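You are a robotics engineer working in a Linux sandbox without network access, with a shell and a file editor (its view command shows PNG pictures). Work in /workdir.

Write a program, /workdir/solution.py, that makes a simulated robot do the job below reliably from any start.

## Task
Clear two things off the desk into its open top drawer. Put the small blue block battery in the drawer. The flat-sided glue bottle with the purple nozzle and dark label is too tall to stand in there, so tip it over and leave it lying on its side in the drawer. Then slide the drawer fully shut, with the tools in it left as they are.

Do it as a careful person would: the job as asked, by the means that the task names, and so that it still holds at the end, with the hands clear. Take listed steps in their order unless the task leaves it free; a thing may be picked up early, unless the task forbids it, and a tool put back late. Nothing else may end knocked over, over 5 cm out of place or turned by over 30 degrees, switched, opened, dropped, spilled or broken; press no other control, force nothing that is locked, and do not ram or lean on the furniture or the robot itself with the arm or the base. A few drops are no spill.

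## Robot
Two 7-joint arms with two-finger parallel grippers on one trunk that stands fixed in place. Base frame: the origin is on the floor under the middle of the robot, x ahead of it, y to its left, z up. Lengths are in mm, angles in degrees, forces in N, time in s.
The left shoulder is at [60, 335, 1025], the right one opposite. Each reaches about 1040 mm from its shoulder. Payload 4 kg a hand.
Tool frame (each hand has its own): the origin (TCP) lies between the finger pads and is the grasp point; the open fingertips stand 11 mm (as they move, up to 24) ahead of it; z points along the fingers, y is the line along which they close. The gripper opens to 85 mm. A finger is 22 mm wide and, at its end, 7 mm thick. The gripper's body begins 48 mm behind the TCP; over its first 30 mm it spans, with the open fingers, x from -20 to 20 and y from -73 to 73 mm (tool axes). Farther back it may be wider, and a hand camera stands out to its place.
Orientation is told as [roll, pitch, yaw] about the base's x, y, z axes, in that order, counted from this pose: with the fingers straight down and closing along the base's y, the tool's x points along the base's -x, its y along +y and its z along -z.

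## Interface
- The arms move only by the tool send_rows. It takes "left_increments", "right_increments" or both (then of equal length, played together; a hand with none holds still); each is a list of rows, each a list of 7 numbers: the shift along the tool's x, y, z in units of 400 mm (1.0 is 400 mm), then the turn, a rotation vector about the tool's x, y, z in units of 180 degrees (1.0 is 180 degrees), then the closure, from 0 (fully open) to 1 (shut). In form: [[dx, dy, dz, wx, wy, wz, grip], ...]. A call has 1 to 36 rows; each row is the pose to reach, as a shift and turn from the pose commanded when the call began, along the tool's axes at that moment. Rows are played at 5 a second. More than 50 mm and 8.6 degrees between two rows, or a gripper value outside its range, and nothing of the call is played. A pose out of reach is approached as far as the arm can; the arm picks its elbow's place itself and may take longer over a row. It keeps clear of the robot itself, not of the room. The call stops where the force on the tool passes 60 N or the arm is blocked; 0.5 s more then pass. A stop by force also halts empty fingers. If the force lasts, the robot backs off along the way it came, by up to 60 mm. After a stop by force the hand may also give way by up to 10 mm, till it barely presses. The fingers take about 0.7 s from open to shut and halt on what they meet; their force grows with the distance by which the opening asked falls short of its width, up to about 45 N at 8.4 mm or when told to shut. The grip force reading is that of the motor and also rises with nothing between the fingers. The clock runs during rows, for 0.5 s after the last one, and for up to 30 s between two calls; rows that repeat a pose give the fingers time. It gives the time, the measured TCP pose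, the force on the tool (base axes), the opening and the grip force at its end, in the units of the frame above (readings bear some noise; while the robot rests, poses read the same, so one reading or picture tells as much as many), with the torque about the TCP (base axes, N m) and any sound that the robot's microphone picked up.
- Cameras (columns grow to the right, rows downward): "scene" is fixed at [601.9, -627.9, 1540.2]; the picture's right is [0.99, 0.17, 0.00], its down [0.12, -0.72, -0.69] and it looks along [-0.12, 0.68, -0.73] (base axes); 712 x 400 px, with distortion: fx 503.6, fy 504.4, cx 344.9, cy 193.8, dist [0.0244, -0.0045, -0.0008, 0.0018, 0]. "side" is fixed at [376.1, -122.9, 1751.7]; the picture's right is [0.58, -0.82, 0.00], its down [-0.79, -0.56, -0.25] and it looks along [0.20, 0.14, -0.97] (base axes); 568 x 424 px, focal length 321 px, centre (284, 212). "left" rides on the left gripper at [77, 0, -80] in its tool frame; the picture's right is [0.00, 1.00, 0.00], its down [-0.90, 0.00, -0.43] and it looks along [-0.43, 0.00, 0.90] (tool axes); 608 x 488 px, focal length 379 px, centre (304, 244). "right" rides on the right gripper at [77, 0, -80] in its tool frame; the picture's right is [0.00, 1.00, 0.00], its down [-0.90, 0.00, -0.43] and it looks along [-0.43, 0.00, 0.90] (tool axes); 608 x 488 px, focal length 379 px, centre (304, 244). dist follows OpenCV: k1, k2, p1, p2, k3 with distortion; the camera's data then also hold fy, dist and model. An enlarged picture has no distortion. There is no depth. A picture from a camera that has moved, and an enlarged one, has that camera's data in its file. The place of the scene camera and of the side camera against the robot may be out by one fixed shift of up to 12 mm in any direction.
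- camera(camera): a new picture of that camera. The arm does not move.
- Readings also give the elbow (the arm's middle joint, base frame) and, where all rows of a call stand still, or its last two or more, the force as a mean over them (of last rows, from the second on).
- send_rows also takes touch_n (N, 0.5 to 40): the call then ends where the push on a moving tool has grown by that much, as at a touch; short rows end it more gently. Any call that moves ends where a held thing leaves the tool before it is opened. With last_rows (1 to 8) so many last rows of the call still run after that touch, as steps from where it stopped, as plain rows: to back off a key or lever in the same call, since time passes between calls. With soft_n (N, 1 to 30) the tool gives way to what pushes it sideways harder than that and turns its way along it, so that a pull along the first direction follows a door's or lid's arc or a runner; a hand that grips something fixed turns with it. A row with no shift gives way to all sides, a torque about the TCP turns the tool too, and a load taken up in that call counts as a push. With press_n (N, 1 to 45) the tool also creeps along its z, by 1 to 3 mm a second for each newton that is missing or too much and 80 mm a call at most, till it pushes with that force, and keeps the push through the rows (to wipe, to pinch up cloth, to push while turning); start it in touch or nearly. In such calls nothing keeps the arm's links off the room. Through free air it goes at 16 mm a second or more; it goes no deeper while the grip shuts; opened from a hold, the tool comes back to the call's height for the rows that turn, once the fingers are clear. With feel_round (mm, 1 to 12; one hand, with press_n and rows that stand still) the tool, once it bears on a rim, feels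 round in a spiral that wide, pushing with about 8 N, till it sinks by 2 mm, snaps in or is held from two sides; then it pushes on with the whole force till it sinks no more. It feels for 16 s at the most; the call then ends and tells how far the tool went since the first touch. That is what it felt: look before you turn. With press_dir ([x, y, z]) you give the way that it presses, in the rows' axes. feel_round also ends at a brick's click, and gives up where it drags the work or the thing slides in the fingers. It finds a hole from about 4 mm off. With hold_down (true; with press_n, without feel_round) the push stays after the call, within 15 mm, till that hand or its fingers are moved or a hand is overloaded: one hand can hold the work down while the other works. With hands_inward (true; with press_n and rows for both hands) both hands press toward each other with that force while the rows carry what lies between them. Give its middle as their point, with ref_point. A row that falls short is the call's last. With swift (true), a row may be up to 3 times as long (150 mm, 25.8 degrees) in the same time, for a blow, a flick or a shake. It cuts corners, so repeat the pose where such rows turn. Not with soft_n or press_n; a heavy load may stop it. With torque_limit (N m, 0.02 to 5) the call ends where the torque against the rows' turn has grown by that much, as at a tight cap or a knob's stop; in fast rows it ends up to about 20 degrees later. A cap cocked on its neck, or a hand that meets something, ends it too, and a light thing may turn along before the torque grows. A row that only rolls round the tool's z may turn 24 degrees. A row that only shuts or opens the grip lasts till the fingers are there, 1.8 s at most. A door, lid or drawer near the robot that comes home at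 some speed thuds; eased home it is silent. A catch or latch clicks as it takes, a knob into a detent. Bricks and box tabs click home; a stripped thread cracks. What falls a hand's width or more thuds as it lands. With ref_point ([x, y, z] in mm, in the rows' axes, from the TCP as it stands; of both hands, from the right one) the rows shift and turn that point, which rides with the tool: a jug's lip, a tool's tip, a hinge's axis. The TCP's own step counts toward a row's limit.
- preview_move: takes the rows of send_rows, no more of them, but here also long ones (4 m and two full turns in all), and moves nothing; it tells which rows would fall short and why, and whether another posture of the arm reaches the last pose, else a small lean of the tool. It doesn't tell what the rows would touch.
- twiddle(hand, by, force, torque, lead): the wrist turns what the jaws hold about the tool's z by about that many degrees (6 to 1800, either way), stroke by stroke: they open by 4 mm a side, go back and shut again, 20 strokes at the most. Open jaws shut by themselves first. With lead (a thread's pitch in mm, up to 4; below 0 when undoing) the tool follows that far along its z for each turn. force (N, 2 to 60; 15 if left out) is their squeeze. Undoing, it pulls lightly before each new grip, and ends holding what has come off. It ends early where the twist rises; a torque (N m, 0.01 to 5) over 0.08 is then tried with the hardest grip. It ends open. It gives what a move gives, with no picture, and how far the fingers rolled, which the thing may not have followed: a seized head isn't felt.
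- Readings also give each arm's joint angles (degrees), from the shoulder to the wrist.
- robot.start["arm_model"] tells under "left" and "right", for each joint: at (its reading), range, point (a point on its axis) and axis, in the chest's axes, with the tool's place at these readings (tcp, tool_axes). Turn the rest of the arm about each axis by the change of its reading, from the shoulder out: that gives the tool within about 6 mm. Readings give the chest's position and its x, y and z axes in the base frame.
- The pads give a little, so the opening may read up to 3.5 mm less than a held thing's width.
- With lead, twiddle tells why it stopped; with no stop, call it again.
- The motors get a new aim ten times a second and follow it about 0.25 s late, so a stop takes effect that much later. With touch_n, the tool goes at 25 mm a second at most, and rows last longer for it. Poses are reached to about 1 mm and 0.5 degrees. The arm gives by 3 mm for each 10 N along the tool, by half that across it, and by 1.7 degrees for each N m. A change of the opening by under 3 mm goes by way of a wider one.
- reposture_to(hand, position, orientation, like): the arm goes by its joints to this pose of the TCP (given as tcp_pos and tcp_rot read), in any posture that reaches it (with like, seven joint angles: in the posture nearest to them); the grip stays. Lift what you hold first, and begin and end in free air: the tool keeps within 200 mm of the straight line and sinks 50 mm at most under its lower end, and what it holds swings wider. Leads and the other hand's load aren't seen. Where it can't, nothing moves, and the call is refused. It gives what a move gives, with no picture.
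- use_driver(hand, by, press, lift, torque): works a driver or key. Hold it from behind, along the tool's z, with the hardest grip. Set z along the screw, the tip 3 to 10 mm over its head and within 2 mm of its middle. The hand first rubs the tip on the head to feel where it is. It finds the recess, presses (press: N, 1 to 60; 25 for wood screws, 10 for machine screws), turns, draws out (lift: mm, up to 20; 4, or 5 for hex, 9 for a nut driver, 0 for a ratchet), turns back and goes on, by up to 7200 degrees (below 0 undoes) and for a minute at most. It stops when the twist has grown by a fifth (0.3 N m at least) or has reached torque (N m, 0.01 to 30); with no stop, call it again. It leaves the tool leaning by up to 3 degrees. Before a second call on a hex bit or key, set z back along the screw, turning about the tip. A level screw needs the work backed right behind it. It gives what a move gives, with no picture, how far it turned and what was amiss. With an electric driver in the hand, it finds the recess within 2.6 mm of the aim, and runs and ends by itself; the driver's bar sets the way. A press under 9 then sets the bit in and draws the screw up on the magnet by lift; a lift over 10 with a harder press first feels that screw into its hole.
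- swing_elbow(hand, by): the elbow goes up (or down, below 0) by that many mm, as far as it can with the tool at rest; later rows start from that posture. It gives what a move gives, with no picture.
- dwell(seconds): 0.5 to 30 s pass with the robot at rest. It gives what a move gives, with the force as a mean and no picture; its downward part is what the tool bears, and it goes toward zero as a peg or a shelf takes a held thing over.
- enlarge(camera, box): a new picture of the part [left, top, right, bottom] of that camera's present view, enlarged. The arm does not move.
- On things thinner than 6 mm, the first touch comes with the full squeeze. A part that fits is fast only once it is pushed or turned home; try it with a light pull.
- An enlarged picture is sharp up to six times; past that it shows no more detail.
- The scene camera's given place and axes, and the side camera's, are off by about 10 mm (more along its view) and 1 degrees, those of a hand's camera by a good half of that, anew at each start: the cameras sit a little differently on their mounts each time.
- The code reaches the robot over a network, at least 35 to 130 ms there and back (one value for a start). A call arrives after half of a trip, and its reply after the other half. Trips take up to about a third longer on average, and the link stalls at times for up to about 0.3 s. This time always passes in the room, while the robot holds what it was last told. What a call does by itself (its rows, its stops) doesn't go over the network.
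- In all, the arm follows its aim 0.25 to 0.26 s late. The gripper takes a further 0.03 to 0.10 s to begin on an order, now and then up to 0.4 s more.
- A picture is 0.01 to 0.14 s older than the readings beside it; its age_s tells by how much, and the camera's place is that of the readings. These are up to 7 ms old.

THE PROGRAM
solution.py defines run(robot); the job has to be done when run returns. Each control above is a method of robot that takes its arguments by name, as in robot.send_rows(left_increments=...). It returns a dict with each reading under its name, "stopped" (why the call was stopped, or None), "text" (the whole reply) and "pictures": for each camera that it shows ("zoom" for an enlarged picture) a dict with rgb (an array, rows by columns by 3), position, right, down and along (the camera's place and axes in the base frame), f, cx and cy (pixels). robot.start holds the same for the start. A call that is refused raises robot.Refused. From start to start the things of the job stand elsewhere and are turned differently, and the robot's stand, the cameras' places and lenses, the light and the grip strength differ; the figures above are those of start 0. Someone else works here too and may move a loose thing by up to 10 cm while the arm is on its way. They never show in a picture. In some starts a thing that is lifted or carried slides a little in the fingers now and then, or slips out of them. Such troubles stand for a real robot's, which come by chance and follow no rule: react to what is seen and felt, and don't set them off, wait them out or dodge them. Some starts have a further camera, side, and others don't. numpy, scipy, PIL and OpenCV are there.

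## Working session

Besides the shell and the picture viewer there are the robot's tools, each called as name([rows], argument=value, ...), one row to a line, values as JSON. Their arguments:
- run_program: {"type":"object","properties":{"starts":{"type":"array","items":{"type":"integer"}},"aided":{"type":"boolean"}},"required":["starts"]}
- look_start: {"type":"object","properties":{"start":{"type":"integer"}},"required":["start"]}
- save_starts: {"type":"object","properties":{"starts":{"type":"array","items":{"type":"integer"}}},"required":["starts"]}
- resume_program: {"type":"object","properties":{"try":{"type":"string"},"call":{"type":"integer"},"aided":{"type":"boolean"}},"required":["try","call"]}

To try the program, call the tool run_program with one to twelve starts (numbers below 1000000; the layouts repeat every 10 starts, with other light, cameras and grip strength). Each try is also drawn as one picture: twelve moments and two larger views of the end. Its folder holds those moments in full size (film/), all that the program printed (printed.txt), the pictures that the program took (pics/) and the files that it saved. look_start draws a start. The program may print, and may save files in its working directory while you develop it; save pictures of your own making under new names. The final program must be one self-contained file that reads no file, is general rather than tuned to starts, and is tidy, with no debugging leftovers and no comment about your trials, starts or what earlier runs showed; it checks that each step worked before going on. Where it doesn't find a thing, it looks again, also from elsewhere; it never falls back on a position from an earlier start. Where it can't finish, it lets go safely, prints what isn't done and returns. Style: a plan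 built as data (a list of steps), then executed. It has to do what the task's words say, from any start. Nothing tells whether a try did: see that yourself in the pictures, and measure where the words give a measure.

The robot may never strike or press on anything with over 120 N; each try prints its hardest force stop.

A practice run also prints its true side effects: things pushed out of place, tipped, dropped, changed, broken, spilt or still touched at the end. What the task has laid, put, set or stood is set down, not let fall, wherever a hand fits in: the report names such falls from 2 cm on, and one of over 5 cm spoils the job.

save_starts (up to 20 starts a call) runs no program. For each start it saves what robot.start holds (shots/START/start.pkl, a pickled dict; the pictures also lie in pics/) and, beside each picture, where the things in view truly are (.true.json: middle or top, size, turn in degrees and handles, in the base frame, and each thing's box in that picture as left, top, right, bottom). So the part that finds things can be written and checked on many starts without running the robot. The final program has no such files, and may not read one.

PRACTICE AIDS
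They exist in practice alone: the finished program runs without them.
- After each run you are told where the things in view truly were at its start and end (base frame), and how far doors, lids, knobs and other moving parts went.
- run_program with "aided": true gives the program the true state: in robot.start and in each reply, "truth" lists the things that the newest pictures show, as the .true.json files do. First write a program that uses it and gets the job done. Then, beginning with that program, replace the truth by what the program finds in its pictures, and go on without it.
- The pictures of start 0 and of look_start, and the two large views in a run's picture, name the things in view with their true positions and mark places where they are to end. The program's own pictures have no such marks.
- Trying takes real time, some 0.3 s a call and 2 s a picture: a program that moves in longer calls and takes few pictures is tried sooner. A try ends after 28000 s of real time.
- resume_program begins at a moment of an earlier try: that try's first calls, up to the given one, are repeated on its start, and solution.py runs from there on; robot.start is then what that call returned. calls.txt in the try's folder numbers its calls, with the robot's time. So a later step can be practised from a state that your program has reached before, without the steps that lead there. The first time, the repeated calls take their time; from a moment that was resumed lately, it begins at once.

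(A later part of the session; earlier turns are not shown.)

run_program(starts=[21,22,24,25,26,27,28,29])

```text
start 21: the program ran to its end; ended at 611 s after 246 calls; force stops 0; side effects: none; picture: runs/013_start21/film.png
truly, at the start (base frame, mm): block battery middle [864.0, 205.0, 774.0], turned -78.0 degrees; top desk drawer floor top [640.0, -120.0, 594.0], turned -90.0 degrees; glue bottle middle [784.0, 188.0, 837.0], turned 144.0 degrees; top desk drawer middle [643.0, -120.0, 621.0], slid to 300.0 (shut 0.0, open 380.0); tape measure middle [505.0, -230.0, 627.0], turned -82.0 degrees; pliers middle [597.0, -132.0, 602.0], turned -86.0 degrees; insulating tape middle [515.0, -75.0, 603.0], turned -50.0 degrees; microfibre cloth middle [842.0, -182.0, 753.0]
truly, at the end (base frame, mm): block battery middle [848.0, -106.0, 603.0], turned 136.0 degrees; glue bottle middle [969.0, -52.0, 615.0], turned 12.0 degrees; top desk drawer middle [943.0, -120.0, 621.0], slid to -0.0 (shut 0.0, open 380.0)
truly, parts that move: top desk drawer slides from 0 (shut) to 380 (open) mm: 300 at the start, -0 to 368.8 on the way, -0 at the end; tester slider slides from 0 (shut) to 14 (open) mm: -0 at the start, -0 to -0 on the way, -0 at the end; sprung jaw slides from 0 (shut) to 3 (open) mm: -0 at the start, -0 to -0 on the way, -0 at the end; middle desk drawer slides from 0 (shut) to 380 (open) mm: 0 at the start, 0 to 0 on the way, 0 at the end
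[75] put the battery in the drawer: the battery seemed to have been moved
[91] put the battery in the drawer: the glue bottle seemed to have been moved
[139] FAULT drop battery 0.96 [-211.7  -19.6   57.6]
[139] carrying the battery: dropped on purpose
[174] FAULT drop glue bottle 0.72 [ 7.3 95.9 55.5]
[174] carrying the glue bottle: dropped on purpose
[246] Done.

start 22: the program ran to its end; ended at 680 s after 283 calls; force stops 0; side effects: none; picture: runs/013_start22/film.png
truly, at the start (base frame, mm): block battery middle [896.0, 196.0, 774.0], turned -12.0 degrees; top desk drawer floor top [640.0, -120.0, 594.0], turned -90.0 degrees; glue bottle middle [875.0, 284.0, 837.0], turned 23.0 degrees; top desk drawer middle [643.0, -120.0, 621.0], slid to 300.0 (shut 0.0, open 380.0); tape measure middle [505.0, -230.0, 627.0], turned -82.0 degrees; microfibre cloth middle [842.0, -182.0, 753.0]; insulating tape middle [515.0, -75.0, 603.0], turned -50.0 degrees; pliers middle [597.0, -132.0, 602.0], turned -86.0 degrees; insulating tape middle [510.0, 0.0, 603.0], turned -90.0 degrees
truly, at the end (base frame, mm): block battery middle [979.0, -14.0, 603.0], turned -112.0 degrees; glue bottle middle [977.0, -129.0, 615.0], turned -24.0 degrees; top desk drawer middle [943.0, -120.0, 621.0], slid to -0.0 (shut 0.0, open 380.0)
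truly, parts that move: top desk drawer slides from 0 (shut) to 380 (open) mm: 300 at the start, -0 to 368.4 on the way, -0 at the end; tester slider slides from 0 (shut) to 14 (open) mm: -0 at the start, -0 to -0 on the way, -0 at the end; sprung jaw slides from 0 (shut) to 3 (open) mm: -0 at the start, -0 to -0 on the way, -0 at the end; connector lever seven turns from 0 (shut) to 16 (open) degrees: -0 at the start, -0 to -0 on the way, -0 at the end; connector lever five turns from 0 (shut) to 16 (open) degrees: -0 at the start, -0 to -0 on the way, -0 at the end; middle desk drawer slides from 0 (shut) to 380 (open) mm: 0 at the start, 0 to 0 on the way, 0 at the end
[75] put the battery in the drawer: the battery seemed to have been moved
[88] put the battery in the drawer: the glue bottle seemed to have been moved
[135] FAULT drop battery 0.60 [14.4 50.7 57.8]
[135] carrying the battery: dropped on purpose
[202] FAULT drop glue bottle 0.64 [13.9 74.  60.9]
[202] carrying the glue bottle: dropped on purpose
[283] Done.

start 24: the program ran to its end; ended at 513 s after 213 calls; force stops 0; side effects: none; picture: runs/013_start24/film.png
truly, at the start (base frame, mm): block battery middle [908.0, 327.0, 774.0], turned -161.0 degrees; top desk drawer floor top [640.0, -120.0, 594.0], turned -90.0 degrees; glue bottle middle [741.0, 415.0, 837.0], turned 134.0 degrees; top desk drawer middle [643.0, -120.0, 621.0], slid to 300.0 (shut 0.0, open 380.0); tape measure middle [505.0, -230.0, 627.0], turned -82.0 degrees; insulating tape middle [515.0, -75.0, 603.0], turned -50.0 degrees; pliers middle [597.0, -131.0, 602.0], turned -86.0 degrees; microfibre cloth middle [842.0, -182.0, 753.0]; insulating tape middle [510.0, 0.0, 603.0], turned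 -90.0 degrees; marker pen middle [700.0, -195.0, 603.0], turned -100.0 degrees; pencil middle [760.0, -110.0, 598.0], turned -85.0 degrees
truly, at the end (base frame, mm): block battery middle [893.0, 10.0, 618.0], turned -90.0 degrees; glue bottle middle [976.0, -98.0, 615.0], turned -176.0 degrees; top desk drawer middle [943.0, -120.0, 621.0], slid to -0.0 (shut 0.0, open 380.0)
truly, parts that move: top desk drawer slides from 0 (shut) to 380 (open) mm: 300 at the start, -0 to 369.7 on the way, -0 at the end; tester slider slides from 0 (shut) to 14 (open) mm: -0 at the start, -0 to -0 on the way, -0 at the end; sprung jaw slides from 0 (shut) to 3 (open) mm: -0 at the start, -0 to -0 on the way, -0 at the end; connector lever seven turns from 0 (shut) to 16 (open) degrees: -0 at the start, -0 to -0 on the way, -0 at the end; connector lever five turns from 0 (shut) to 16 (open) degrees: -0 at the start, -0 to -0 on the way, -0 at the end; middle desk drawer slides from 0 (shut) to 380 (open) mm: 0 at the start, 0 to 0 on the way, 0 at the end
[79] FAULT drop battery 0.53 [ 80.  158.9  60.3]
[79] carrying the battery: dropped on purpose
[138] FAULT drop glue bottle 0.62 [ 23.1 211.2  78.8]
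[138] carrying the glue bottle: dropped on purpose
[164] carrying the glue bottle: the left hand was stopped on its way: stopped in row 12 (left hand): the held thing left the tool; the commanded pose is now the measured one
[213] Done.

start 25: the program ran to its end; ended at 632 s after 296 calls; force stops 0; side effects: none; picture: runs/013_start25/film.png
truly, at the start (base frame, mm): block battery middle [778.0, 143.0, 774.0], turned -95.0 degrees; top desk drawer floor top [590.0, -120.0, 594.0], turned -90.0 degrees; glue bottle middle [813.0, 291.0, 837.0], turned -4.0 degrees; top desk drawer middle [593.0, -120.0, 621.0], slid to 300.0 (shut 0.0, open 380.0); tape measure middle [455.0, -230.0, 627.0], turned -82.0 degrees; microfibre cloth middle [792.0, -182.0, 753.0]
truly, at the end (base frame, mm): block battery middle [917.0, -111.0, 618.0], turned -180.0 degrees; glue bottle middle [951.0, -53.0, 615.0], turned -150.0 degrees; top desk drawer middle [893.0, -120.0, 621.0], slid to -0.0 (shut 0.0, open 380.0)
truly, parts that move: top desk drawer slides from 0 (shut) to 380 (open) mm: 300 at the start, -0 to 369.6 on the way, -0 at the end; tester slider slides from 0 (shut) to 14 (open) mm: -0 at the start, -0 to -0 on the way, -0 at the end; sprung jaw slides from 0 (shut) to 3 (open) mm: -0 at the start, -0 to -0 on the way, -0 at the end; middle desk drawer slides from 0 (shut) to 380 (open) mm: 0 at the start, 0 to 0 on the way, 0 at the end; connector lever seven turns from 0 (shut) to 16 (open) degrees: -0 at the start, -0 to -0 on the way, -0 at the end; connector lever five turns from 0 (shut) to 16 (open) degrees: -0 at the start, -0 to -0 on the way, -0 at the end; connector lever eight turns from 0 (shut) to 16 (open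) degrees: -0 at the start, -0 to -0 on the way, -0 at the end
[66] put the battery in the drawer: the glue bottle seemed to have been moved
[82] FAULT drop battery 0.67 [-75.6  34.8  58. ]
[82] carrying the battery: dropped on purpose
[138] carrying the glue bottle: the left hand was stopped on its way: it fell short
[147] carrying the glue bottle: the left hand was stopped on its way: stopped in row 3 (left hand): the force on the tool changed by as much as was asked; the commanded pose no
[151] carrying the glue bottle: the left hand was stopped on its way: stopped in row 7 (left hand): the arm was blocked; the commanded pose is now the measured one
[181] carrying the glue bottle: the right hand was stopped on its way: stopped in row 12 (right hand): the held thing left the tool; the commanded pose is now the measured one
[296] Done.

start 26: the program ran to its end; ended at 432 s after 167 calls; force stops 0; side effects: block battery was dropped, not set down; picture: runs/013_start26/film.png
truly, at the start (base frame, mm): block battery middle [635.0, 246.0, 774.0], turned -37.0 degrees; top desk drawer floor top [750.0, -56.0, 594.0], turned -45.0 degrees; glue bottle middle [730.0, 146.0, 837.0], turned -139.0 degrees; top desk drawer middle [752.0, -54.0, 621.0], slid to 300.0 (shut 0.0, open 380.0); insulating tape middle [629.0, -113.0, 603.0], turned -5.0 degrees; insulating tape middle [573.0, -63.0, 603.0], turned -45.0 degrees; tape measure middle [732.0, -230.0, 627.0], turned -37.0 degrees
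truly, at the end (base frame, mm): block battery middle [833.0, 147.0, 615.0], turned 118.0 degrees; glue bottle middle [919.0, 262.0, 615.0], turned 128.0 degrees; top desk drawer middle [964.0, 158.0, 621.0], slid to -0.0 (shut 0.0, open 380.0); red holder lead middle [558.0, 681.0, 751.0]
truly, parts that move: top desk drawer slides from 0 (shut) to 380 (open) mm: 300 at the start, -0 to 370.8 on the way, -0 at the end; tester slider slides from 0 (shut) to 14 (open) mm: -0 at the start, -0 to -0 on the way, -0 at the end; sprung jaw slides from 0 (shut) to 3 (open) mm: -0 at the start, -0 to -0 on the way, -0 at the end; middle desk drawer slides from 0 (shut) to 380 (open) mm: 0 at the start, 0 to 0 on the way, 0 at the end
[78] put the battery in the drawer: the glue bottle seemed to have been moved
[94] FAULT drop battery 0.63 [ -6.8 152.1 221.4]
[94] carrying the battery: dropped on purpose
[98] put the battery in the drawer: the left hand was stopped on its way: it fell short
[132] FAULT drop glue bottle 0.66 [ 9.6 90.4 61.4]
[132] carrying the glue bottle: dropped on purpose
[167] Done.

start 27: the program ran to its end; ended at 549 s after 235 calls; force stops 0; side effects: none; picture: runs/013_start27/film.png
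truly, at the start (base frame, mm): block battery middle [481.0, 769.0, 774.0], turned 174.0 degrees; top desk drawer floor top [573.0, 333.0, 594.0], turned -45.0 degrees; glue bottle middle [519.0, 522.0, 837.0], turned 69.0 degrees; top desk drawer middle [575.0, 335.0, 621.0], slid to 300.0 (shut 0.0, open 380.0); battery tester middle [682.0, 740.0, 764.0], turned -42.0 degrees; drilled plywood offcut middle [633.0, 802.0, 754.0], turned 37.0 degrees; tester slider middle [712.0, 726.0, 773.0], slid to -0.0 (shut 0.0, open 14.0); tape measure middle [555.0, 159.0, 627.0], turned -37.0 degrees; insulating tape middle [452.0, 276.0, 603.0], turned -5.0 degrees
truly, at the end (base frame, mm): block battery middle [821.0, 712.0, 603.0], turned -126.0 degrees; glue bottle middle [743.0, 623.0, 615.0], turned 94.0 degrees; top desk drawer middle [787.0, 547.0, 621.0], slid to -0.0 (shut 0.0, open 380.0)
truly, parts that move: top desk drawer slides from 0 (shut) to 380 (open) mm: 300 at the start, -0 to 369.2 on the way, -0 at the end; tester slider slides from 0 (shut) to 14 (open) mm: -0 at the start, -0 to -0 on the way, -0 at the end; sprung jaw slides from 0 (shut) to 3 (open) mm: -0 at the start, -0 to -0 on the way, -0 at the end
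[68] put the battery in the drawer: the battery seemed to have been moved
[84] FAULT drop battery 0.75 [-39.5  -2.8  58.9]
[84] carrying the battery: dropped on purpose
[145] FAULT drop glue bottle 0.75 [-10.9  83.8  55.8]
[145] carrying the glue bottle: dropped on purpose
[171] lay the glue bottle in the drawer: the glue bottle seemed to have been moved
[235] Done.

start 28: the program ran to its end; ended at 429 s after 189 calls; force stops 0; side effects: none; picture: runs/013_start28/film.png
truly, at the start (base frame, mm): block battery middle [718.0, 140.0, 774.0], turned 158.0 degrees; top desk drawer floor top [640.0, -70.0, 594.0], turned -90.0 degrees; glue bottle middle [799.0, 200.0, 837.0], turned -22.0 degrees; top desk drawer middle [643.0, -70.0, 621.0], slid to 300.0 (shut 0.0, open 380.0); tape measure middle [505.0, -180.0, 627.0], turned -82.0 degrees
truly, at the end (base frame, mm): block battery middle [885.0, 47.0, 618.0], turned -101.0 degrees; glue bottle middle [972.0, -59.0, 615.0], turned -164.0 degrees; top desk drawer middle [943.0, -70.0, 621.0], slid to -0.0 (shut 0.0, open 380.0)
truly, parts that move: top desk drawer slides from 0 (shut) to 380 (open) mm: 300 at the start, -0 to 370.7 on the way, -0 at the end; tester slider slides from 0 (shut) to 14 (open) mm: -0 at the start, -0 to -0 on the way, -0 at the end; sprung jaw slides from 0 (shut) to 3 (open) mm: -0 at the start, -0 to -0 on the way, -0 at the end; middle desk drawer slides from 0 (shut) to 380 (open) mm: 0 at the start, 0 to 0 on the way, 0 at the end
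[70] put the battery in the drawer: the glue bottle seemed to have been moved
[86] FAULT drop battery 0.91 [-138.9  119.9   58.1]
[86] carrying the battery: dropped on purpose
[143] FAULT drop glue bottle 0.93 [-58.2  71.7  46.6]
[143] carrying the glue bottle: dropped on purpose
[189] Done.

start 29: the program ran to its end; ended at 552 s after 239 calls; force stops 0; side effects: none; picture: runs/013_start29/film.png
truly, at the start (base frame, mm): block battery middle [659.0, -56.0, 774.0], turned -173.0 degrees; top desk drawer floor top [590.0, -170.0, 594.0], turned -90.0 degrees; glue bottle middle [848.0, 195.0, 837.0], turned -64.0 degrees; top desk drawer middle [593.0, -170.0, 621.0], slid to 300.0 (shut 0.0, open 380.0)
truly, at the end (base frame, mm): block battery middle [785.0, -203.0, 618.0], turned -150.0 degrees; glue bottle middle [928.0, -104.0, 615.0], turned 180.0 degrees; top desk drawer middle [893.0, -170.0, 621.0], slid to -0.0 (shut 0.0, open 380.0)
truly, parts that move: top desk drawer slides from 0 (shut) to 380 (open) mm: 300 at the start, -0 to 370.8 on the way, -0 at the end; tester slider slides from 0 (shut) to 14 (open) mm: -0 at the start, -0 to -0 on the way, -0 at the end; middle desk drawer slides from 0 (shut) to 380 (open) mm: 0 at the start, 0 to 0 on the way, 0 at the end; sprung jaw slides from 0 (shut) to 3 (open) mm: -0 at the start, -0 to -0 on the way, -0 at the end; connector lever seven turns from 0 (shut) to 16 (open) degrees: -0 at the start, -0 to -0 on the way, -0 at the end
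[71] FAULT drop battery 0.98 [-220.3  -27.3   59.7]
[71] carrying the battery: dropped on purpose
[130] FAULT drop glue bottle 0.55 [ 82.7 154.6  79.5]
[130] carrying the glue bottle: dropped on purpose
[163] lay the glue bottle in the drawer: the glue bottle seemed to have been moved
[237] Done.
```

```bash
cd /workdir && ls && ls runs | tail -20 && wc -l src/*.py && cat build.sh
```

```text
ana.py
ana2.py
base.py
build.sh
cam.py
dev.py
dev_faults.py
dev_tail.py
e_left0.npy
elbows.py
errs.pkl
geo.py
inhand.py
mont.py
msgs.py
o1.txt
o2.txt
ortho.py
pics
runs
sfm.py
sheet.py
shots
show.py
solution.py
src
src_v1
start0
sub.py
survey_main.py
swv.py
t0.py
t1.py
t10.py
t11.py
t12.py
t13.py
t14.py
t15.py
t16.py
t17.py
t2.py
t3.py
t4.py
t5.py
t6.py
t7.py
t8.py
t9.py
viz
009_start14
009_start15
009_start16
009_start17
009_start18
009_start19
009_start20
011_start20
012_start13
012_start16
012_start17
012_start19
013_start21
013_start22
013_start24
013_start25
013_start26
013_start27
013_start28
013_start29
  129 src/10_geometry.py
  186 src/20_robot.py
  197 src/30_views.py
  139 src/40_models.py
  224 src/50_room.py
  106 src/60_look.py
  292 src/70_plan.py
  375 src/80_job.py
 1648 total
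cd /workdir; cat src/[0-9]*.py dev_tail.py > solution.py; python -m pyflakes solution.py 2>/dev/null; python -c "import solution"
```

```bash
cd /workdir && cat src/10_geometry.py src/20_robot.py src/30_views.py
```

```text
"""Put the block battery and the glue bottle (lying) into the desk drawer, then shut it.

Lengths are in mm, angles in degrees, forces in N.  Poses are 4 x 4 matrices in the base frame.
The desk frame stands on the desk top's front edge, over the middle of the drawer, with x pointing
into the desk and z up.
"""
import itertools
from collections import namedtuple
from dataclasses import dataclass
from functools import lru_cache

import cv2
import numpy as np
from scipy import ndimage
from scipy.optimize import least_squares
from scipy.spatial.transform import Rotation

HANDS = ("left", "right")
X, Y, Z = np.eye(3)


class Setback(Exception):
    """A step did not go as planned; it may be tried again."""


# ---------------------------------------------------------------------------------- geometry

def unit(v):
    v = np.asarray(v, float)
    return v / np.maximum(np.linalg.norm(v, axis=-1, keepdims=True), 1e-9)


def pose(position=(0, 0, 0), rotation=np.eye(3)):
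    position, rotation = np.asarray(position, float), np.asarray(rotation, float)
    out = np.zeros(np.broadcast_shapes(position.shape[:-1], rotation.shape[:-2]) + (4, 4))
    out[..., :3, :3], out[..., :3, 3], out[..., 3, 3] = rotation, position, 1
    return out


def turn(vector):
    """The pose(s) that turn by the given rotation vector(s), in degrees."""
    vector = np.asarray(vector, float)
    matrices = Rotation.from_rotvec(vector.reshape(-1, 3), degrees=True).as_matrix()
    return pose(rotation=matrices.reshape(vector.shape[:-1] + (3, 3)))


def yawed(angles):
    return turn(np.asarray(angles, float)[..., None] * Z)


def facing(position, z_axis, x_hint):
    z_axis = unit(z_axis)
    y_axis = unit(np.cross(z_axis, x_hint))
    return pose(position, np.stack([np.cross(y_axis, z_axis), y_axis, z_axis], -1))


def inverse(frame):
    back = np.swapaxes(frame[..., :3, :3], -1, -2)
    return pose(-(back @ frame[..., :3, 3:])[..., 0], back)


def carried(frame, points):
    """Points (n x 3) of the given frame(s), told in the outer frame."""
    return points @ np.swapaxes(frame[..., :3, :3], -1, -2) + frame[..., None, :3, 3]


def raised(frame, by):
    return pose(by * Z) @ frame


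def backed(tool, by):
    """The tool pose, drawn back along its fingers."""
    return tool @ pose(-by * Z)


def twisted(frame, by):
    """The pose, turned on the spot about the vertical."""
    return pose(frame[:3, 3], (yawed(by) @ frame)[:3, :3])


def at_height(frame, height):
    return raised(frame, height - frame[2, 3])


def difference(start, end):
    """The shift and the rotation vector from one pose to another, in the first one's axes."""
    step = inverse(start) @ end
    spin = Rotation.from_matrix(step[..., :3, :3].reshape(-1, 3, 3)).as_rotvec(degrees=True)
    return step[..., :3, 3], spin.reshape(step.shape[:-2] + (3,))


def apart(start, end):
    return tuple(np.linalg.norm(part, axis=-1) for part in difference(start, end))


def between(start, end, shares):
    shift, spin = difference(start, end)
    shares = np.asarray(shares, float)[:, None]
    return start @ pose(shares * shift) @ turn(shares * spin)


def densified(path, mm=20, degrees=8):
    parts = [path[0][None]]
    for start, end in zip(path, path[1:]):
        shift, spin = apart(start, end)
        count = int(np.ceil(max(shift / mm, spin / degrees, 1e-3)))
        parts.append(between(start, end, np.arange(1, count + 1) / count))
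    return np.concatenate(parts)


def grid(*axes):
    return np.stack(np.meshgrid(*axes, indexing="ij"), -1).reshape(-1, len(axes)).astype(float)


def corners(low, high):
    return grid(*zip(low, high))


def box_edges(low, high, spacing):
    """Points along the twelve edges of a box, with each edge's direction and two face normals."""
    low, high, found = np.array(low, float), np.array(high, float), []
    for axis, first, second in itertools.product(range(3), (-1, 1), (-1, 1)):
        along, a, b = np.roll(np.eye(3), -axis, 0)
        count = int(np.ceil((high - low)[axis] / spacing))
        start = np.where(first * a + second * b > 0, high, low)
        piece = along * (high - low) / count
        found += [(start + (k + 0.5) * piece, piece, first * a, second * b) for k in range(count)]
    return np.array(found)


# ------------------------------------------------------------------------------------- robot

FINGERS_DOWN = np.diag([-1.0, 1.0, -1.0])
OPEN = 85.0
WRIST_BACK = 310.0
CAMERA_MOUNT = facing((77, 0, -80), (-0.4315, 0, 0.9021), Y)
SWIVELS = (0, 25, 50)
ROBOT_STAND = ((-90, -470, 0), (180, 470, 760))


def tip_reach(gap):
    """How far the fingertips stand ahead of the TCP at this opening."""
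    return float(np.interp(gap, (0, 21, 42, 65, 85), (24, 23.5, 21.5, 17, 11)))


def finger_boxes(gap):
    """Pad, finger, its link and the knuckle, on both sides, as boxes in the tool frame."""
    inner, tip, knuckle = gap / 2, tip_reach(gap), np.interp(gap, (0, 65), (63, 73))
    boxes = [((-11, inner, tip - 37), (11, inner + 7, tip)),
             ((-11, inner + 7, tip - 42), (11, inner + 14, tip - 6)),
             ((-18, inner, tip - 58), (18, inner + 30, tip - 42)),
             ((-18, 40, -92), (18, knuckle, -48))]
    return boxes + [((a[0], -b[1], a[2]), (b[0], -a[1], b[2])) for a, b in boxes]


@lru_cache
def hand_balls(gap):
    """Balls (x, y, z, radius) that cover the hand and wrist, in the tool frame."""
    body = [((-20, -40, -100), (20, 40, -48)), ((-55, -18, -119), (-30, 18, -82)),
            ((66, -13, -114), (99, 13, -82)), ((35, -47, -165), (80, 47, -140))]
    points = np.concatenate([part for box in finger_boxes(gap) + body
                             for part in (corners(*box), box_edges(*box, 28)[:, 0])])
    wrist = [(0, 0, z, 40) for z in range(-125, -260, -22)] + [(0, 0, -305, 60)]
    return np.vstack([np.c_[points, np.zeros(len(points))], wrist])


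class Arm:
    """A shoulder-elbow-wrist model of one arm, to rank poses before the robot previews them."""

    def __init__(self, hand, start):
        model = start["arm_model"][hand]
        points = np.array(model["point"]) + start["chest position"]
        self.side = 1 if hand == "left" else -1
        self.shoulder = points[1]
        self.upper = np.linalg.norm(points[3] - points[1])
        self.fore = np.linalg.norm(points[5] - points[3])
        self.limits = np.array(model["range"])

    def span(self, poses):
        return poses[..., :3, 3] - WRIST_BACK * poses[..., :3, 2] - self.shoulder

    def joints(self, poses, swivel):
        """Joint angles and the elbow's place, with the elbow swung outward from straight up."""
        span = self.span(poses)
        length = np.clip(np.linalg.norm(span, axis=-1, keepdims=True),
                         self.upper - self.fore + 1, self.upper + self.fore - 1)
        line = unit(span)
        left = unit(np.cross(Z, line))
        angle = np.radians(swivel) * self.side
        bulge = np.cos(angle) * np.cross(line, left) + np.sin(angle) * left
        ahead = (self.upper ** 2 - self.fore ** 2 + length ** 2) / (2 * length)
        elbow = ahead * line + np.sqrt(np.maximum(self.upper ** 2 - ahead ** 2, 0)) * bulge
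        hinge = np.cross(bulge, line)
        upper, fore = (facing((0, 0, 0), d, np.cross(hinge, d))[..., :3, :3]
                       for d in (elbow, length * line - elbow))
        hand = np.swapaxes(fore, -1, -2) @ poses[..., :3, :3] @ np.diag([-1.0, -1.0, 1.0])
        bend = np.arccos(np.clip(np.sum(upper[..., 2] * fore[..., 2], -1), -1, 1))
        angles = np.stack([*self._roll_bend_roll(upper), bend, *self._roll_bend_roll(hand)], -1)
        signs = (-self.side, 1, self.side, 1, self.side, 1, self.side)
        return np.degrees(angles) * signs, elbow + self.shoulder

    @staticmethod
    def _roll_bend_roll(r):
        return (np.arctan2(r[..., 1, 2], r[..., 0, 2]), np.arccos(np.clip(r[..., 2, 2], -1, 1)),
                np.arctan2(r[..., 2, 1], -r[..., 2, 0]))

    def slack(self, poses):
        """How far (about in mm) the poses lie within the arm's reach."""
        stretch = self.upper + self.fore - np.linalg.norm(self.span(poses), axis=-1)
        bends = [(self.limits[1::2, 1] - self.joints(poses, swivel)[0][..., 1::2]).min(-1)
                 for swivel in SWIVELS[::2]]
        return np.minimum(stretch, 3 * np.max(bends, 0))

    def drawn_in(self, frame, spare=40):
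        """The pose, moved level toward the shoulder if the arm would be too far stretched there."""
        span = self.span(frame)
        level = np.sqrt(max((self.upper + self.fore - spare) ** 2 - span[2] ** 2, 0))
        return pose(-max(np.hypot(*span[:2]) - level, 0) * unit(span * (1, 1, 0))) @ frame

    def postures(self, path):
        """(margin in degrees, joint angles at the start) of postures to follow a path, best first."""
        poses, found = densified(path, 20, 4), []
        for swivel, flipped in itertools.product(SWIVELS, (False, True)):
            angles = self.joints(poses, swivel)[0]
            if flipped:
                angles = angles * (1, 1, 1, 1, 1, -1, 1) + (0, 0, 0, 0, 180, 0, 180)
            angles = np.unwrap((angles + 180) % 360 - 180, period=360, axis=0)
            margin = (self.limits[:, 1] - np.abs(angles)).min(0)
            found.append((min(margin[::2].min(), 3 * margin[1::2].min(), 50 - swivel / 5), angles[0]))
        return sorted(found, key=lambda item: -item[0])


class Driver:
    """Moves the hands along paths of poses and keeps the latest readings."""

    def __init__(self, robot):
        self.robot = robot
        self.readings = dict(robot.start)
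        self.arms = {hand: Arm(hand, robot.start) for hand in HANDS}
        self.asked_gap = {hand: self.gap(hand) for hand in HANDS}

    def tool(self, hand):
        rotation = Rotation.from_euler("xyz", self.readings[hand + "_tcp_rot"], degrees=True)
        return pose(self.readings[hand + "_tcp_pos"], rotation.as_matrix() @ FINGERS_DOWN)

    def gap(self, hand):
        return self.readings[hand + "_finger_gap"]

    def elbow_is_inward(self, hand):
        arm = self.arms[hand]
        return (self.readings[hand + "_elbow"][1] - arm.shoulder[1]) * arm.side < -30

    def _call(self, control, **arguments):
        try:
            reply = getattr(self.robot, control)(**arguments)
        except self.robot.Refused as refusal:
            raise Setback(f"the robot refused {control}: {refusal}") from None
        self.readings.update(reply)
        return reply

    def _rows(self, hand, poses):
        shift, spin = difference(self.tool(hand), np.asarray(poses))
        closure = np.full(len(shift), np.clip(1 - self.asked_gap[hand] / OPEN, 0, 1))
        return {hand + "_increments": np.c_[shift / 400, spin / 180, closure].tolist()}

    def can_follow(self, hand, path):
        poses = densified([self.tool(hand), *path], 400, 60)[1:]
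        try:
            reply = self._call("preview_move", **self._rows(hand, poses))
        except Setback:
            return False
        return "fall short" not in reply["text"]

    def move(self, hand, path, speed=220, **guard):
        """Go along the path, easing in and out.  Returns why it stopped early, if it did."""
        poses = densified([self.tool(hand), *path], speed / 100, min(0.3, 0.05 + speed / 500))
        shift, spin = apart(poses[:-1], poses[1:])
        rows = np.cumsum(np.maximum(shift / (speed / 5), spin / min(7.5, 1 + speed / 25)))
        calls = int(max(rows[-1] / 32, spin.sum() / 170)) + 1
        count = int(rows[-1] / calls) + 3
        pace = np.minimum(np.minimum(np.arange(1, count + 1), np.arange(count, 0, -1)), 3)
        for call in range(calls):
            marks = rows[-1] * (call + np.r_[np.cumsum(pace) / pace.sum(), 1]) / calls
            aims = poses[1 + np.minimum(np.searchsorted(rows, marks), len(rows) - 1)]
            stopped = self._call("send_rows", **self._rows(hand, aims), **guard)["stopped"]
            if stopped or np.greater(apart(self.tool(hand), aims[-1]), (8, 3)).any():
                return stopped or "it fell short"
        return None

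    def follow(self, hand, path, speed=220, **guard):
        stopped = self.move(hand, path, speed, **guard)
        if stopped:
            raise Setback(f"the {hand} hand was stopped on its way: {stopped}")

    def reposture(self, hand, target, like):
        """Go by the joints to the target, in a posture like the given one.  Returns whether it did."""
        angles = Rotation.from_matrix(target[:3, :3] @ FINGERS_DOWN).as_euler("xyz", degrees=True)
        try:
            return not self._call("reposture_to", hand=hand, position=target[:3, 3].tolist(),
                                  orientation=angles.tolist(), like=like.tolist())["stopped"]
        except Setback:
            return False

    def set_gap(self, hand, gap):
        self.asked_gap[hand] = gap
        self._call("send_rows", **self._rows(hand, [self.tool(hand)] * 3))
        return self.gap(hand)

    def is_holding(self, hand):
        """Whether something keeps the fingers from closing as far as they are asked to."""
        return self.set_gap(hand, self.asked_gap[hand]) > self.asked_gap[hand] + 3

    def picture(self, camera):
        return self._call("camera", camera=camera)["pictures"][camera]


# ---------------------------------------------------------------------------------- pictures

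WARM, BLUE, PURPLE, DARK, ANY = range(5)


class View:
    """One undistorted picture with its camera; a hand's own fingers are masked out."""

    def __init__(self, picture, hand=None, gap=OPEN):
        self.hand, self.gap = hand, gap
        self.given = pose(picture["position"],
                          np.stack([picture[k] for k in ("right", "down", "along")], 1))
        self.focal = np.array([picture["f"], picture.get("fy", picture["f"])])
        self.centre = np.array([picture["cx"], picture["cy"]]) - 0.5
        self.rgb = np.ascontiguousarray(picture["rgb"])
        if "dist" in picture:
            lens = np.vstack([np.c_[np.diag(self.focal), self.centre], Z])
            self.rgb = cv2.undistort(self.rgb, lens, np.array(picture["dist"], float))
        r, g, b = cv2.split(np.log(cv2.GaussianBlur(self.rgb.astype(np.float32), (0, 0), 0.7) + 12))
        self.colours = cv2.merge([r - b, np.minimum(b - g, 2 * (g - r) + 0.1),
                                  np.minimum(r - g, b - g), -(r + g + b) / 3])
        self._features = None
        self.correct(None)

    def correct(self, error):
        """Apply the camera's mounting error (None while it isn't known)."""
        offset = np.eye(4) if error is None else pose(error[:3]) @ turn(error[3:])
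        self.frame = self.given @ offset
        self.eye = self.frame[:3, 3]
        fingers = np.zeros(self.rgb.shape[:2], np.uint8)
        if self.hand:
            for box in finger_boxes(self.gap):
                seen = carried(inverse(CAMERA_MOUNT @ offset), corners(*box))
                cv2.fillConvexPoly(fingers, cv2.convexHull(np.int32(self._pixels(seen))), 1)
            fingers = cv2.dilate(fingers, np.ones((45 if error is None else 11,) * 2, np.uint8))
        self.open = fingers == 0

    def _pixels(self, seen):
        return seen[..., :2] / np.maximum(seen[..., 2:], 1.0) * self.focal + self.centre

    def project(self, points):
        return self._pixels((points - self.eye) @ self.frame[:3, :3])

    def sights(self, pixels):
        """Unit directions of pixels in the camera's own axes."""
        flat = (np.asarray(pixels, float) - self.centre) / self.focal
        return unit(np.concatenate([flat, np.ones(flat.shape[:-1] + (1,))], -1))

    def ray(self, pixels):
        return self.sights(pixels) @ self.frame[:3, :3].T

    def at_level(self, pixel, height):
        ray = self.ray(pixel)
        return self.eye + ray * (height - self.eye[2]) / min(ray[2], -1e-3)

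    def sample(self, points, image=None):
        """The colours (or another image's values) at these points, and which of them show."""
        pixels = self.project(points.reshape(-1, 3)).astype(np.float32)
        size = self.open.shape[::-1]
        cells = np.clip(pixels + 0.5, 0, np.subtract(size, 1)).astype(int)
        shows = ((pixels > 1) & (pixels < np.subtract(size, 2))).all(1)
        shows &= self.open[cells[:, 1], cells[:, 0]]
        rows = np.pad(pixels, ((0, 1024 - len(pixels) % 1024), (0, 0))).reshape(-1, 1024, 2)
        values = cv2.remap(self.colours if image is None else image, rows, None, cv2.INTER_LINEAR)
        values = values.reshape(rows.size // 2, -1)[:len(pixels)]
        return values.reshape(points.shape[:-1] + values.shape[-1:]), shows.reshape(points.shape[:-1])

    def blobs(self, channel, level):
        """(pixel, area) of the patches in which a colour channel passes the level."""
        mask = np.uint8((self.colours[..., channel] > level) & self.open)
        mask = cv2.morphologyEx(mask, cv2.MORPH_CLOSE, np.ones((5, 5), np.uint8))
        _, _, stats, middles = cv2.connectedComponentsWithStats(mask)
        return [(m, s[4]) for m, s in zip(middles[1:], stats[1:]) if s[4] >= 12]

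    def features(self):
        if self._features is None:
            grey = cv2.cvtColor(self.rgb, cv2.COLOR_RGB2GRAY)
            sift = cv2.SIFT_create(1500, contrastThreshold=0.01, enable_precise_upscale=True)
            points, descriptors = sift.detectAndCompute(grey, np.uint8(self.open))
            self._features = self.sights(np.reshape([p.pt for p in points], (-1, 2))), descriptors
        return self._features


def sight_errors(first, second, a, b):
    """By how many degrees matched lines of sight from two camera poses miss each other."""
    a, b = a @ first[:3, :3].T, b @ second[:3, :3].T
    baseline = unit(second[:3, 3] - first[:3, 3])
    across_a, across_b = np.cross(baseline, a), np.cross(baseline, b)
    return np.degrees(np.sum(across_a * b, 1) / np.sqrt(np.sum(across_a ** 2 + across_b ** 2, 1)))


def matched_sights(first, second):
    (a, a_marks), (b, b_marks) = first.features(), second.features()
    if min(len(a), len(b)) < 2 or np.linalg.norm(first.eye - second.eye) < 30:
        return a[:0], b[:0]
    pairs = np.array([(best.queryIdx, best.trainIdx)
                      for best, other in cv2.BFMatcher().knnMatch(a_marks, b_marks, k=2)
                      if best.distance < 0.78 * other.distance], int).reshape(-1, 2)
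    a, b = a[pairs[:, 0]], b[pairs[:, 1]]
    plausible = np.abs(sight_errors(first.given, second.given, a, b)) < 2
    return a[plausible], b[plausible]


def mounting_errors(views):
    """Each hand camera's error (shift, turn) that makes the views agree, and its doubt in mm."""
    pairs = [(first, second, *matched_sights(first, second))
             for first, second in itertools.combinations(views, 2)]
    pairs = [pair for pair in pairs if len(pair[2]) >= 8]
    usual = np.tile([5, 5, 5, 0.5, 0.5, 0.5], 2)
    noise = 0.05

    def misfit(errors):
        offset = {hand: pose(e[:3]) @ turn(e[3:]) for hand, e in zip(HANDS, errors.reshape(2, 6))}
        return np.concatenate([sight_errors(first.given @ offset[first.hand],
                                            second.given @ offset[second.hand], a, b) / noise
                               for first, second, a, b in pairs] + [errors / usual / 2])

    errors = np.zeros(12)
    for tolerance in (10, 3, 1):
        fit = least_squares(misfit, errors, loss="cauchy", f_scale=tolerance, x_scale=usual)
        errors = fit.x
    spread = np.sqrt(np.diag(np.linalg.inv(fit.jac.T @ fit.jac + np.diag(usual ** -2.0))))
    doubt = (spread / usual * 5).reshape(2, 6).max(1)
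    return dict(zip(HANDS, errors.reshape(2, 6))), dict(zip(HANDS, doubt))


class Outline:
    """Short edge pieces of a model, scored by the colour step that pictures show across them.

    A piece is (middle, extent, normal, normal) and counts where just one of its two faces is
    turned to the camera.  A marking on the surface has no second normal, and runs anticlockwise.
    """

    def __init__(self, *groups):
        """Each group is (pieces, the colour channel in which the inside stands out)."""
        pieces = np.concatenate([pieces for pieces, _ in groups])
        self.middle, self.piece, self.first, self.second = pieces.transpose(1, 0, 2)
        self.channel = np.concatenate([np.full(len(pieces), channel) for pieces, channel in groups])
        self.outward = np.where(self.second.any(1, keepdims=True), self.first + self.second,
                                np.cross(self.piece, self.first))

    def evidence(self, poses, view, probe):
        """For each pose: the summed colour steps, the length seen and the whole length (pixels)."""
        eyes = inverse(poses)[:, :3] @ np.r_[view.eye, 1]
        first, second = (eyes @ n.T > np.sum(n * self.middle, 1) for n in (self.first, self.second))
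        which, edge = np.nonzero(first != second)
        sight = self.middle[edge] - eyes[which]
        distance = np.linalg.norm(sight, axis=1)
        across = np.cross(self.piece[edge], sight) / distance[:, None]
        length = np.linalg.norm(across, axis=1) + 1e-9
        pixel = distance / view.focal[0]
        side = np.sign(np.sum(across * self.outward[edge], 1))
        across *= (side * np.maximum(probe, 1.3 * pixel) / length)[:, None]
        rotation = poses[which, :3, :3]
        middle = np.einsum("nij,nj->ni", rotation, self.middle[edge]) + poses[which, :3, 3]
        across = np.einsum("nij,nj->ni", rotation, across)
        (inside, outside), shows = view.sample(np.stack([middle - across, middle + across]))
        step = (inside - outside) / (0.12, 0.3, 0.25, 0.4)
        step = np.c_[step, np.hypot(step[:, WARM], 1.5 * step[:, DARK])]
        step = step[np.arange(len(edge)), self.channel[edge]]
        weight = length / np.maximum(pixel, 0.5)
        seen = weight * shows.all(0)
        return np.array([np.bincount(which, w, len(poses))
                         for w in (seen * step / np.sqrt(1 + step ** 2), seen, weight)])

    def score(self, poses, views, probe=1.0):
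        """The mean colour step along the outline, up to 1; parts out of sight weigh a little."""
        steps, seen, whole = sum(self.evidence(poses, view, probe) for view in views)
        return steps / (0.9 * seen + 0.1 * whole + 1)

    def fitted(self, start, views, spread, axes=np.eye(3), rounds=7):
        """The best pose near start and its score; spread bounds shift and turn along the axes."""
        size = np.median(np.linalg.norm(self.middle, axis=1))

        def merit(poses, spread):
            probe = 0.7 * max(spread[:3].max(), np.radians(spread[3:].max()) * size / 2)
            return self.score(poses, views, min(probe, 6.0))

        found = searched(merit, start, spread, pose(start[:3, 3], axes), rounds)
        return found, self.score(found[None], views, 1.5)[0]


def searched(merit, start, spread, pivot, rounds):
    """The pose of greatest merit near start, by ever closer samples of shifts and turns about the pivot."""
    def varied(changes):
        return pivot @ pose(changes[:, :3]) @ turn(changes[:, 3:]) @ inverse(pivot) @ start

    random = np.random.default_rng(0)
    mean, spread = np.zeros(6), np.array(spread, float)
    count = 20 * np.count_nonzero(spread)
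    for _ in range(rounds):
        changes = np.vstack([mean, mean + spread * random.standard_normal((count, 6))])
        best = changes[np.argsort(-merit(varied(changes), spread))[:count // 7 + 2]]
        scatter = np.sqrt(np.mean((best - (mean + best.mean(0)) / 2) ** 2, 0))
        mean, spread = best.mean(0), 0.3 * spread + 0.7 * scatter
    return varied(mean[None])[0]
```

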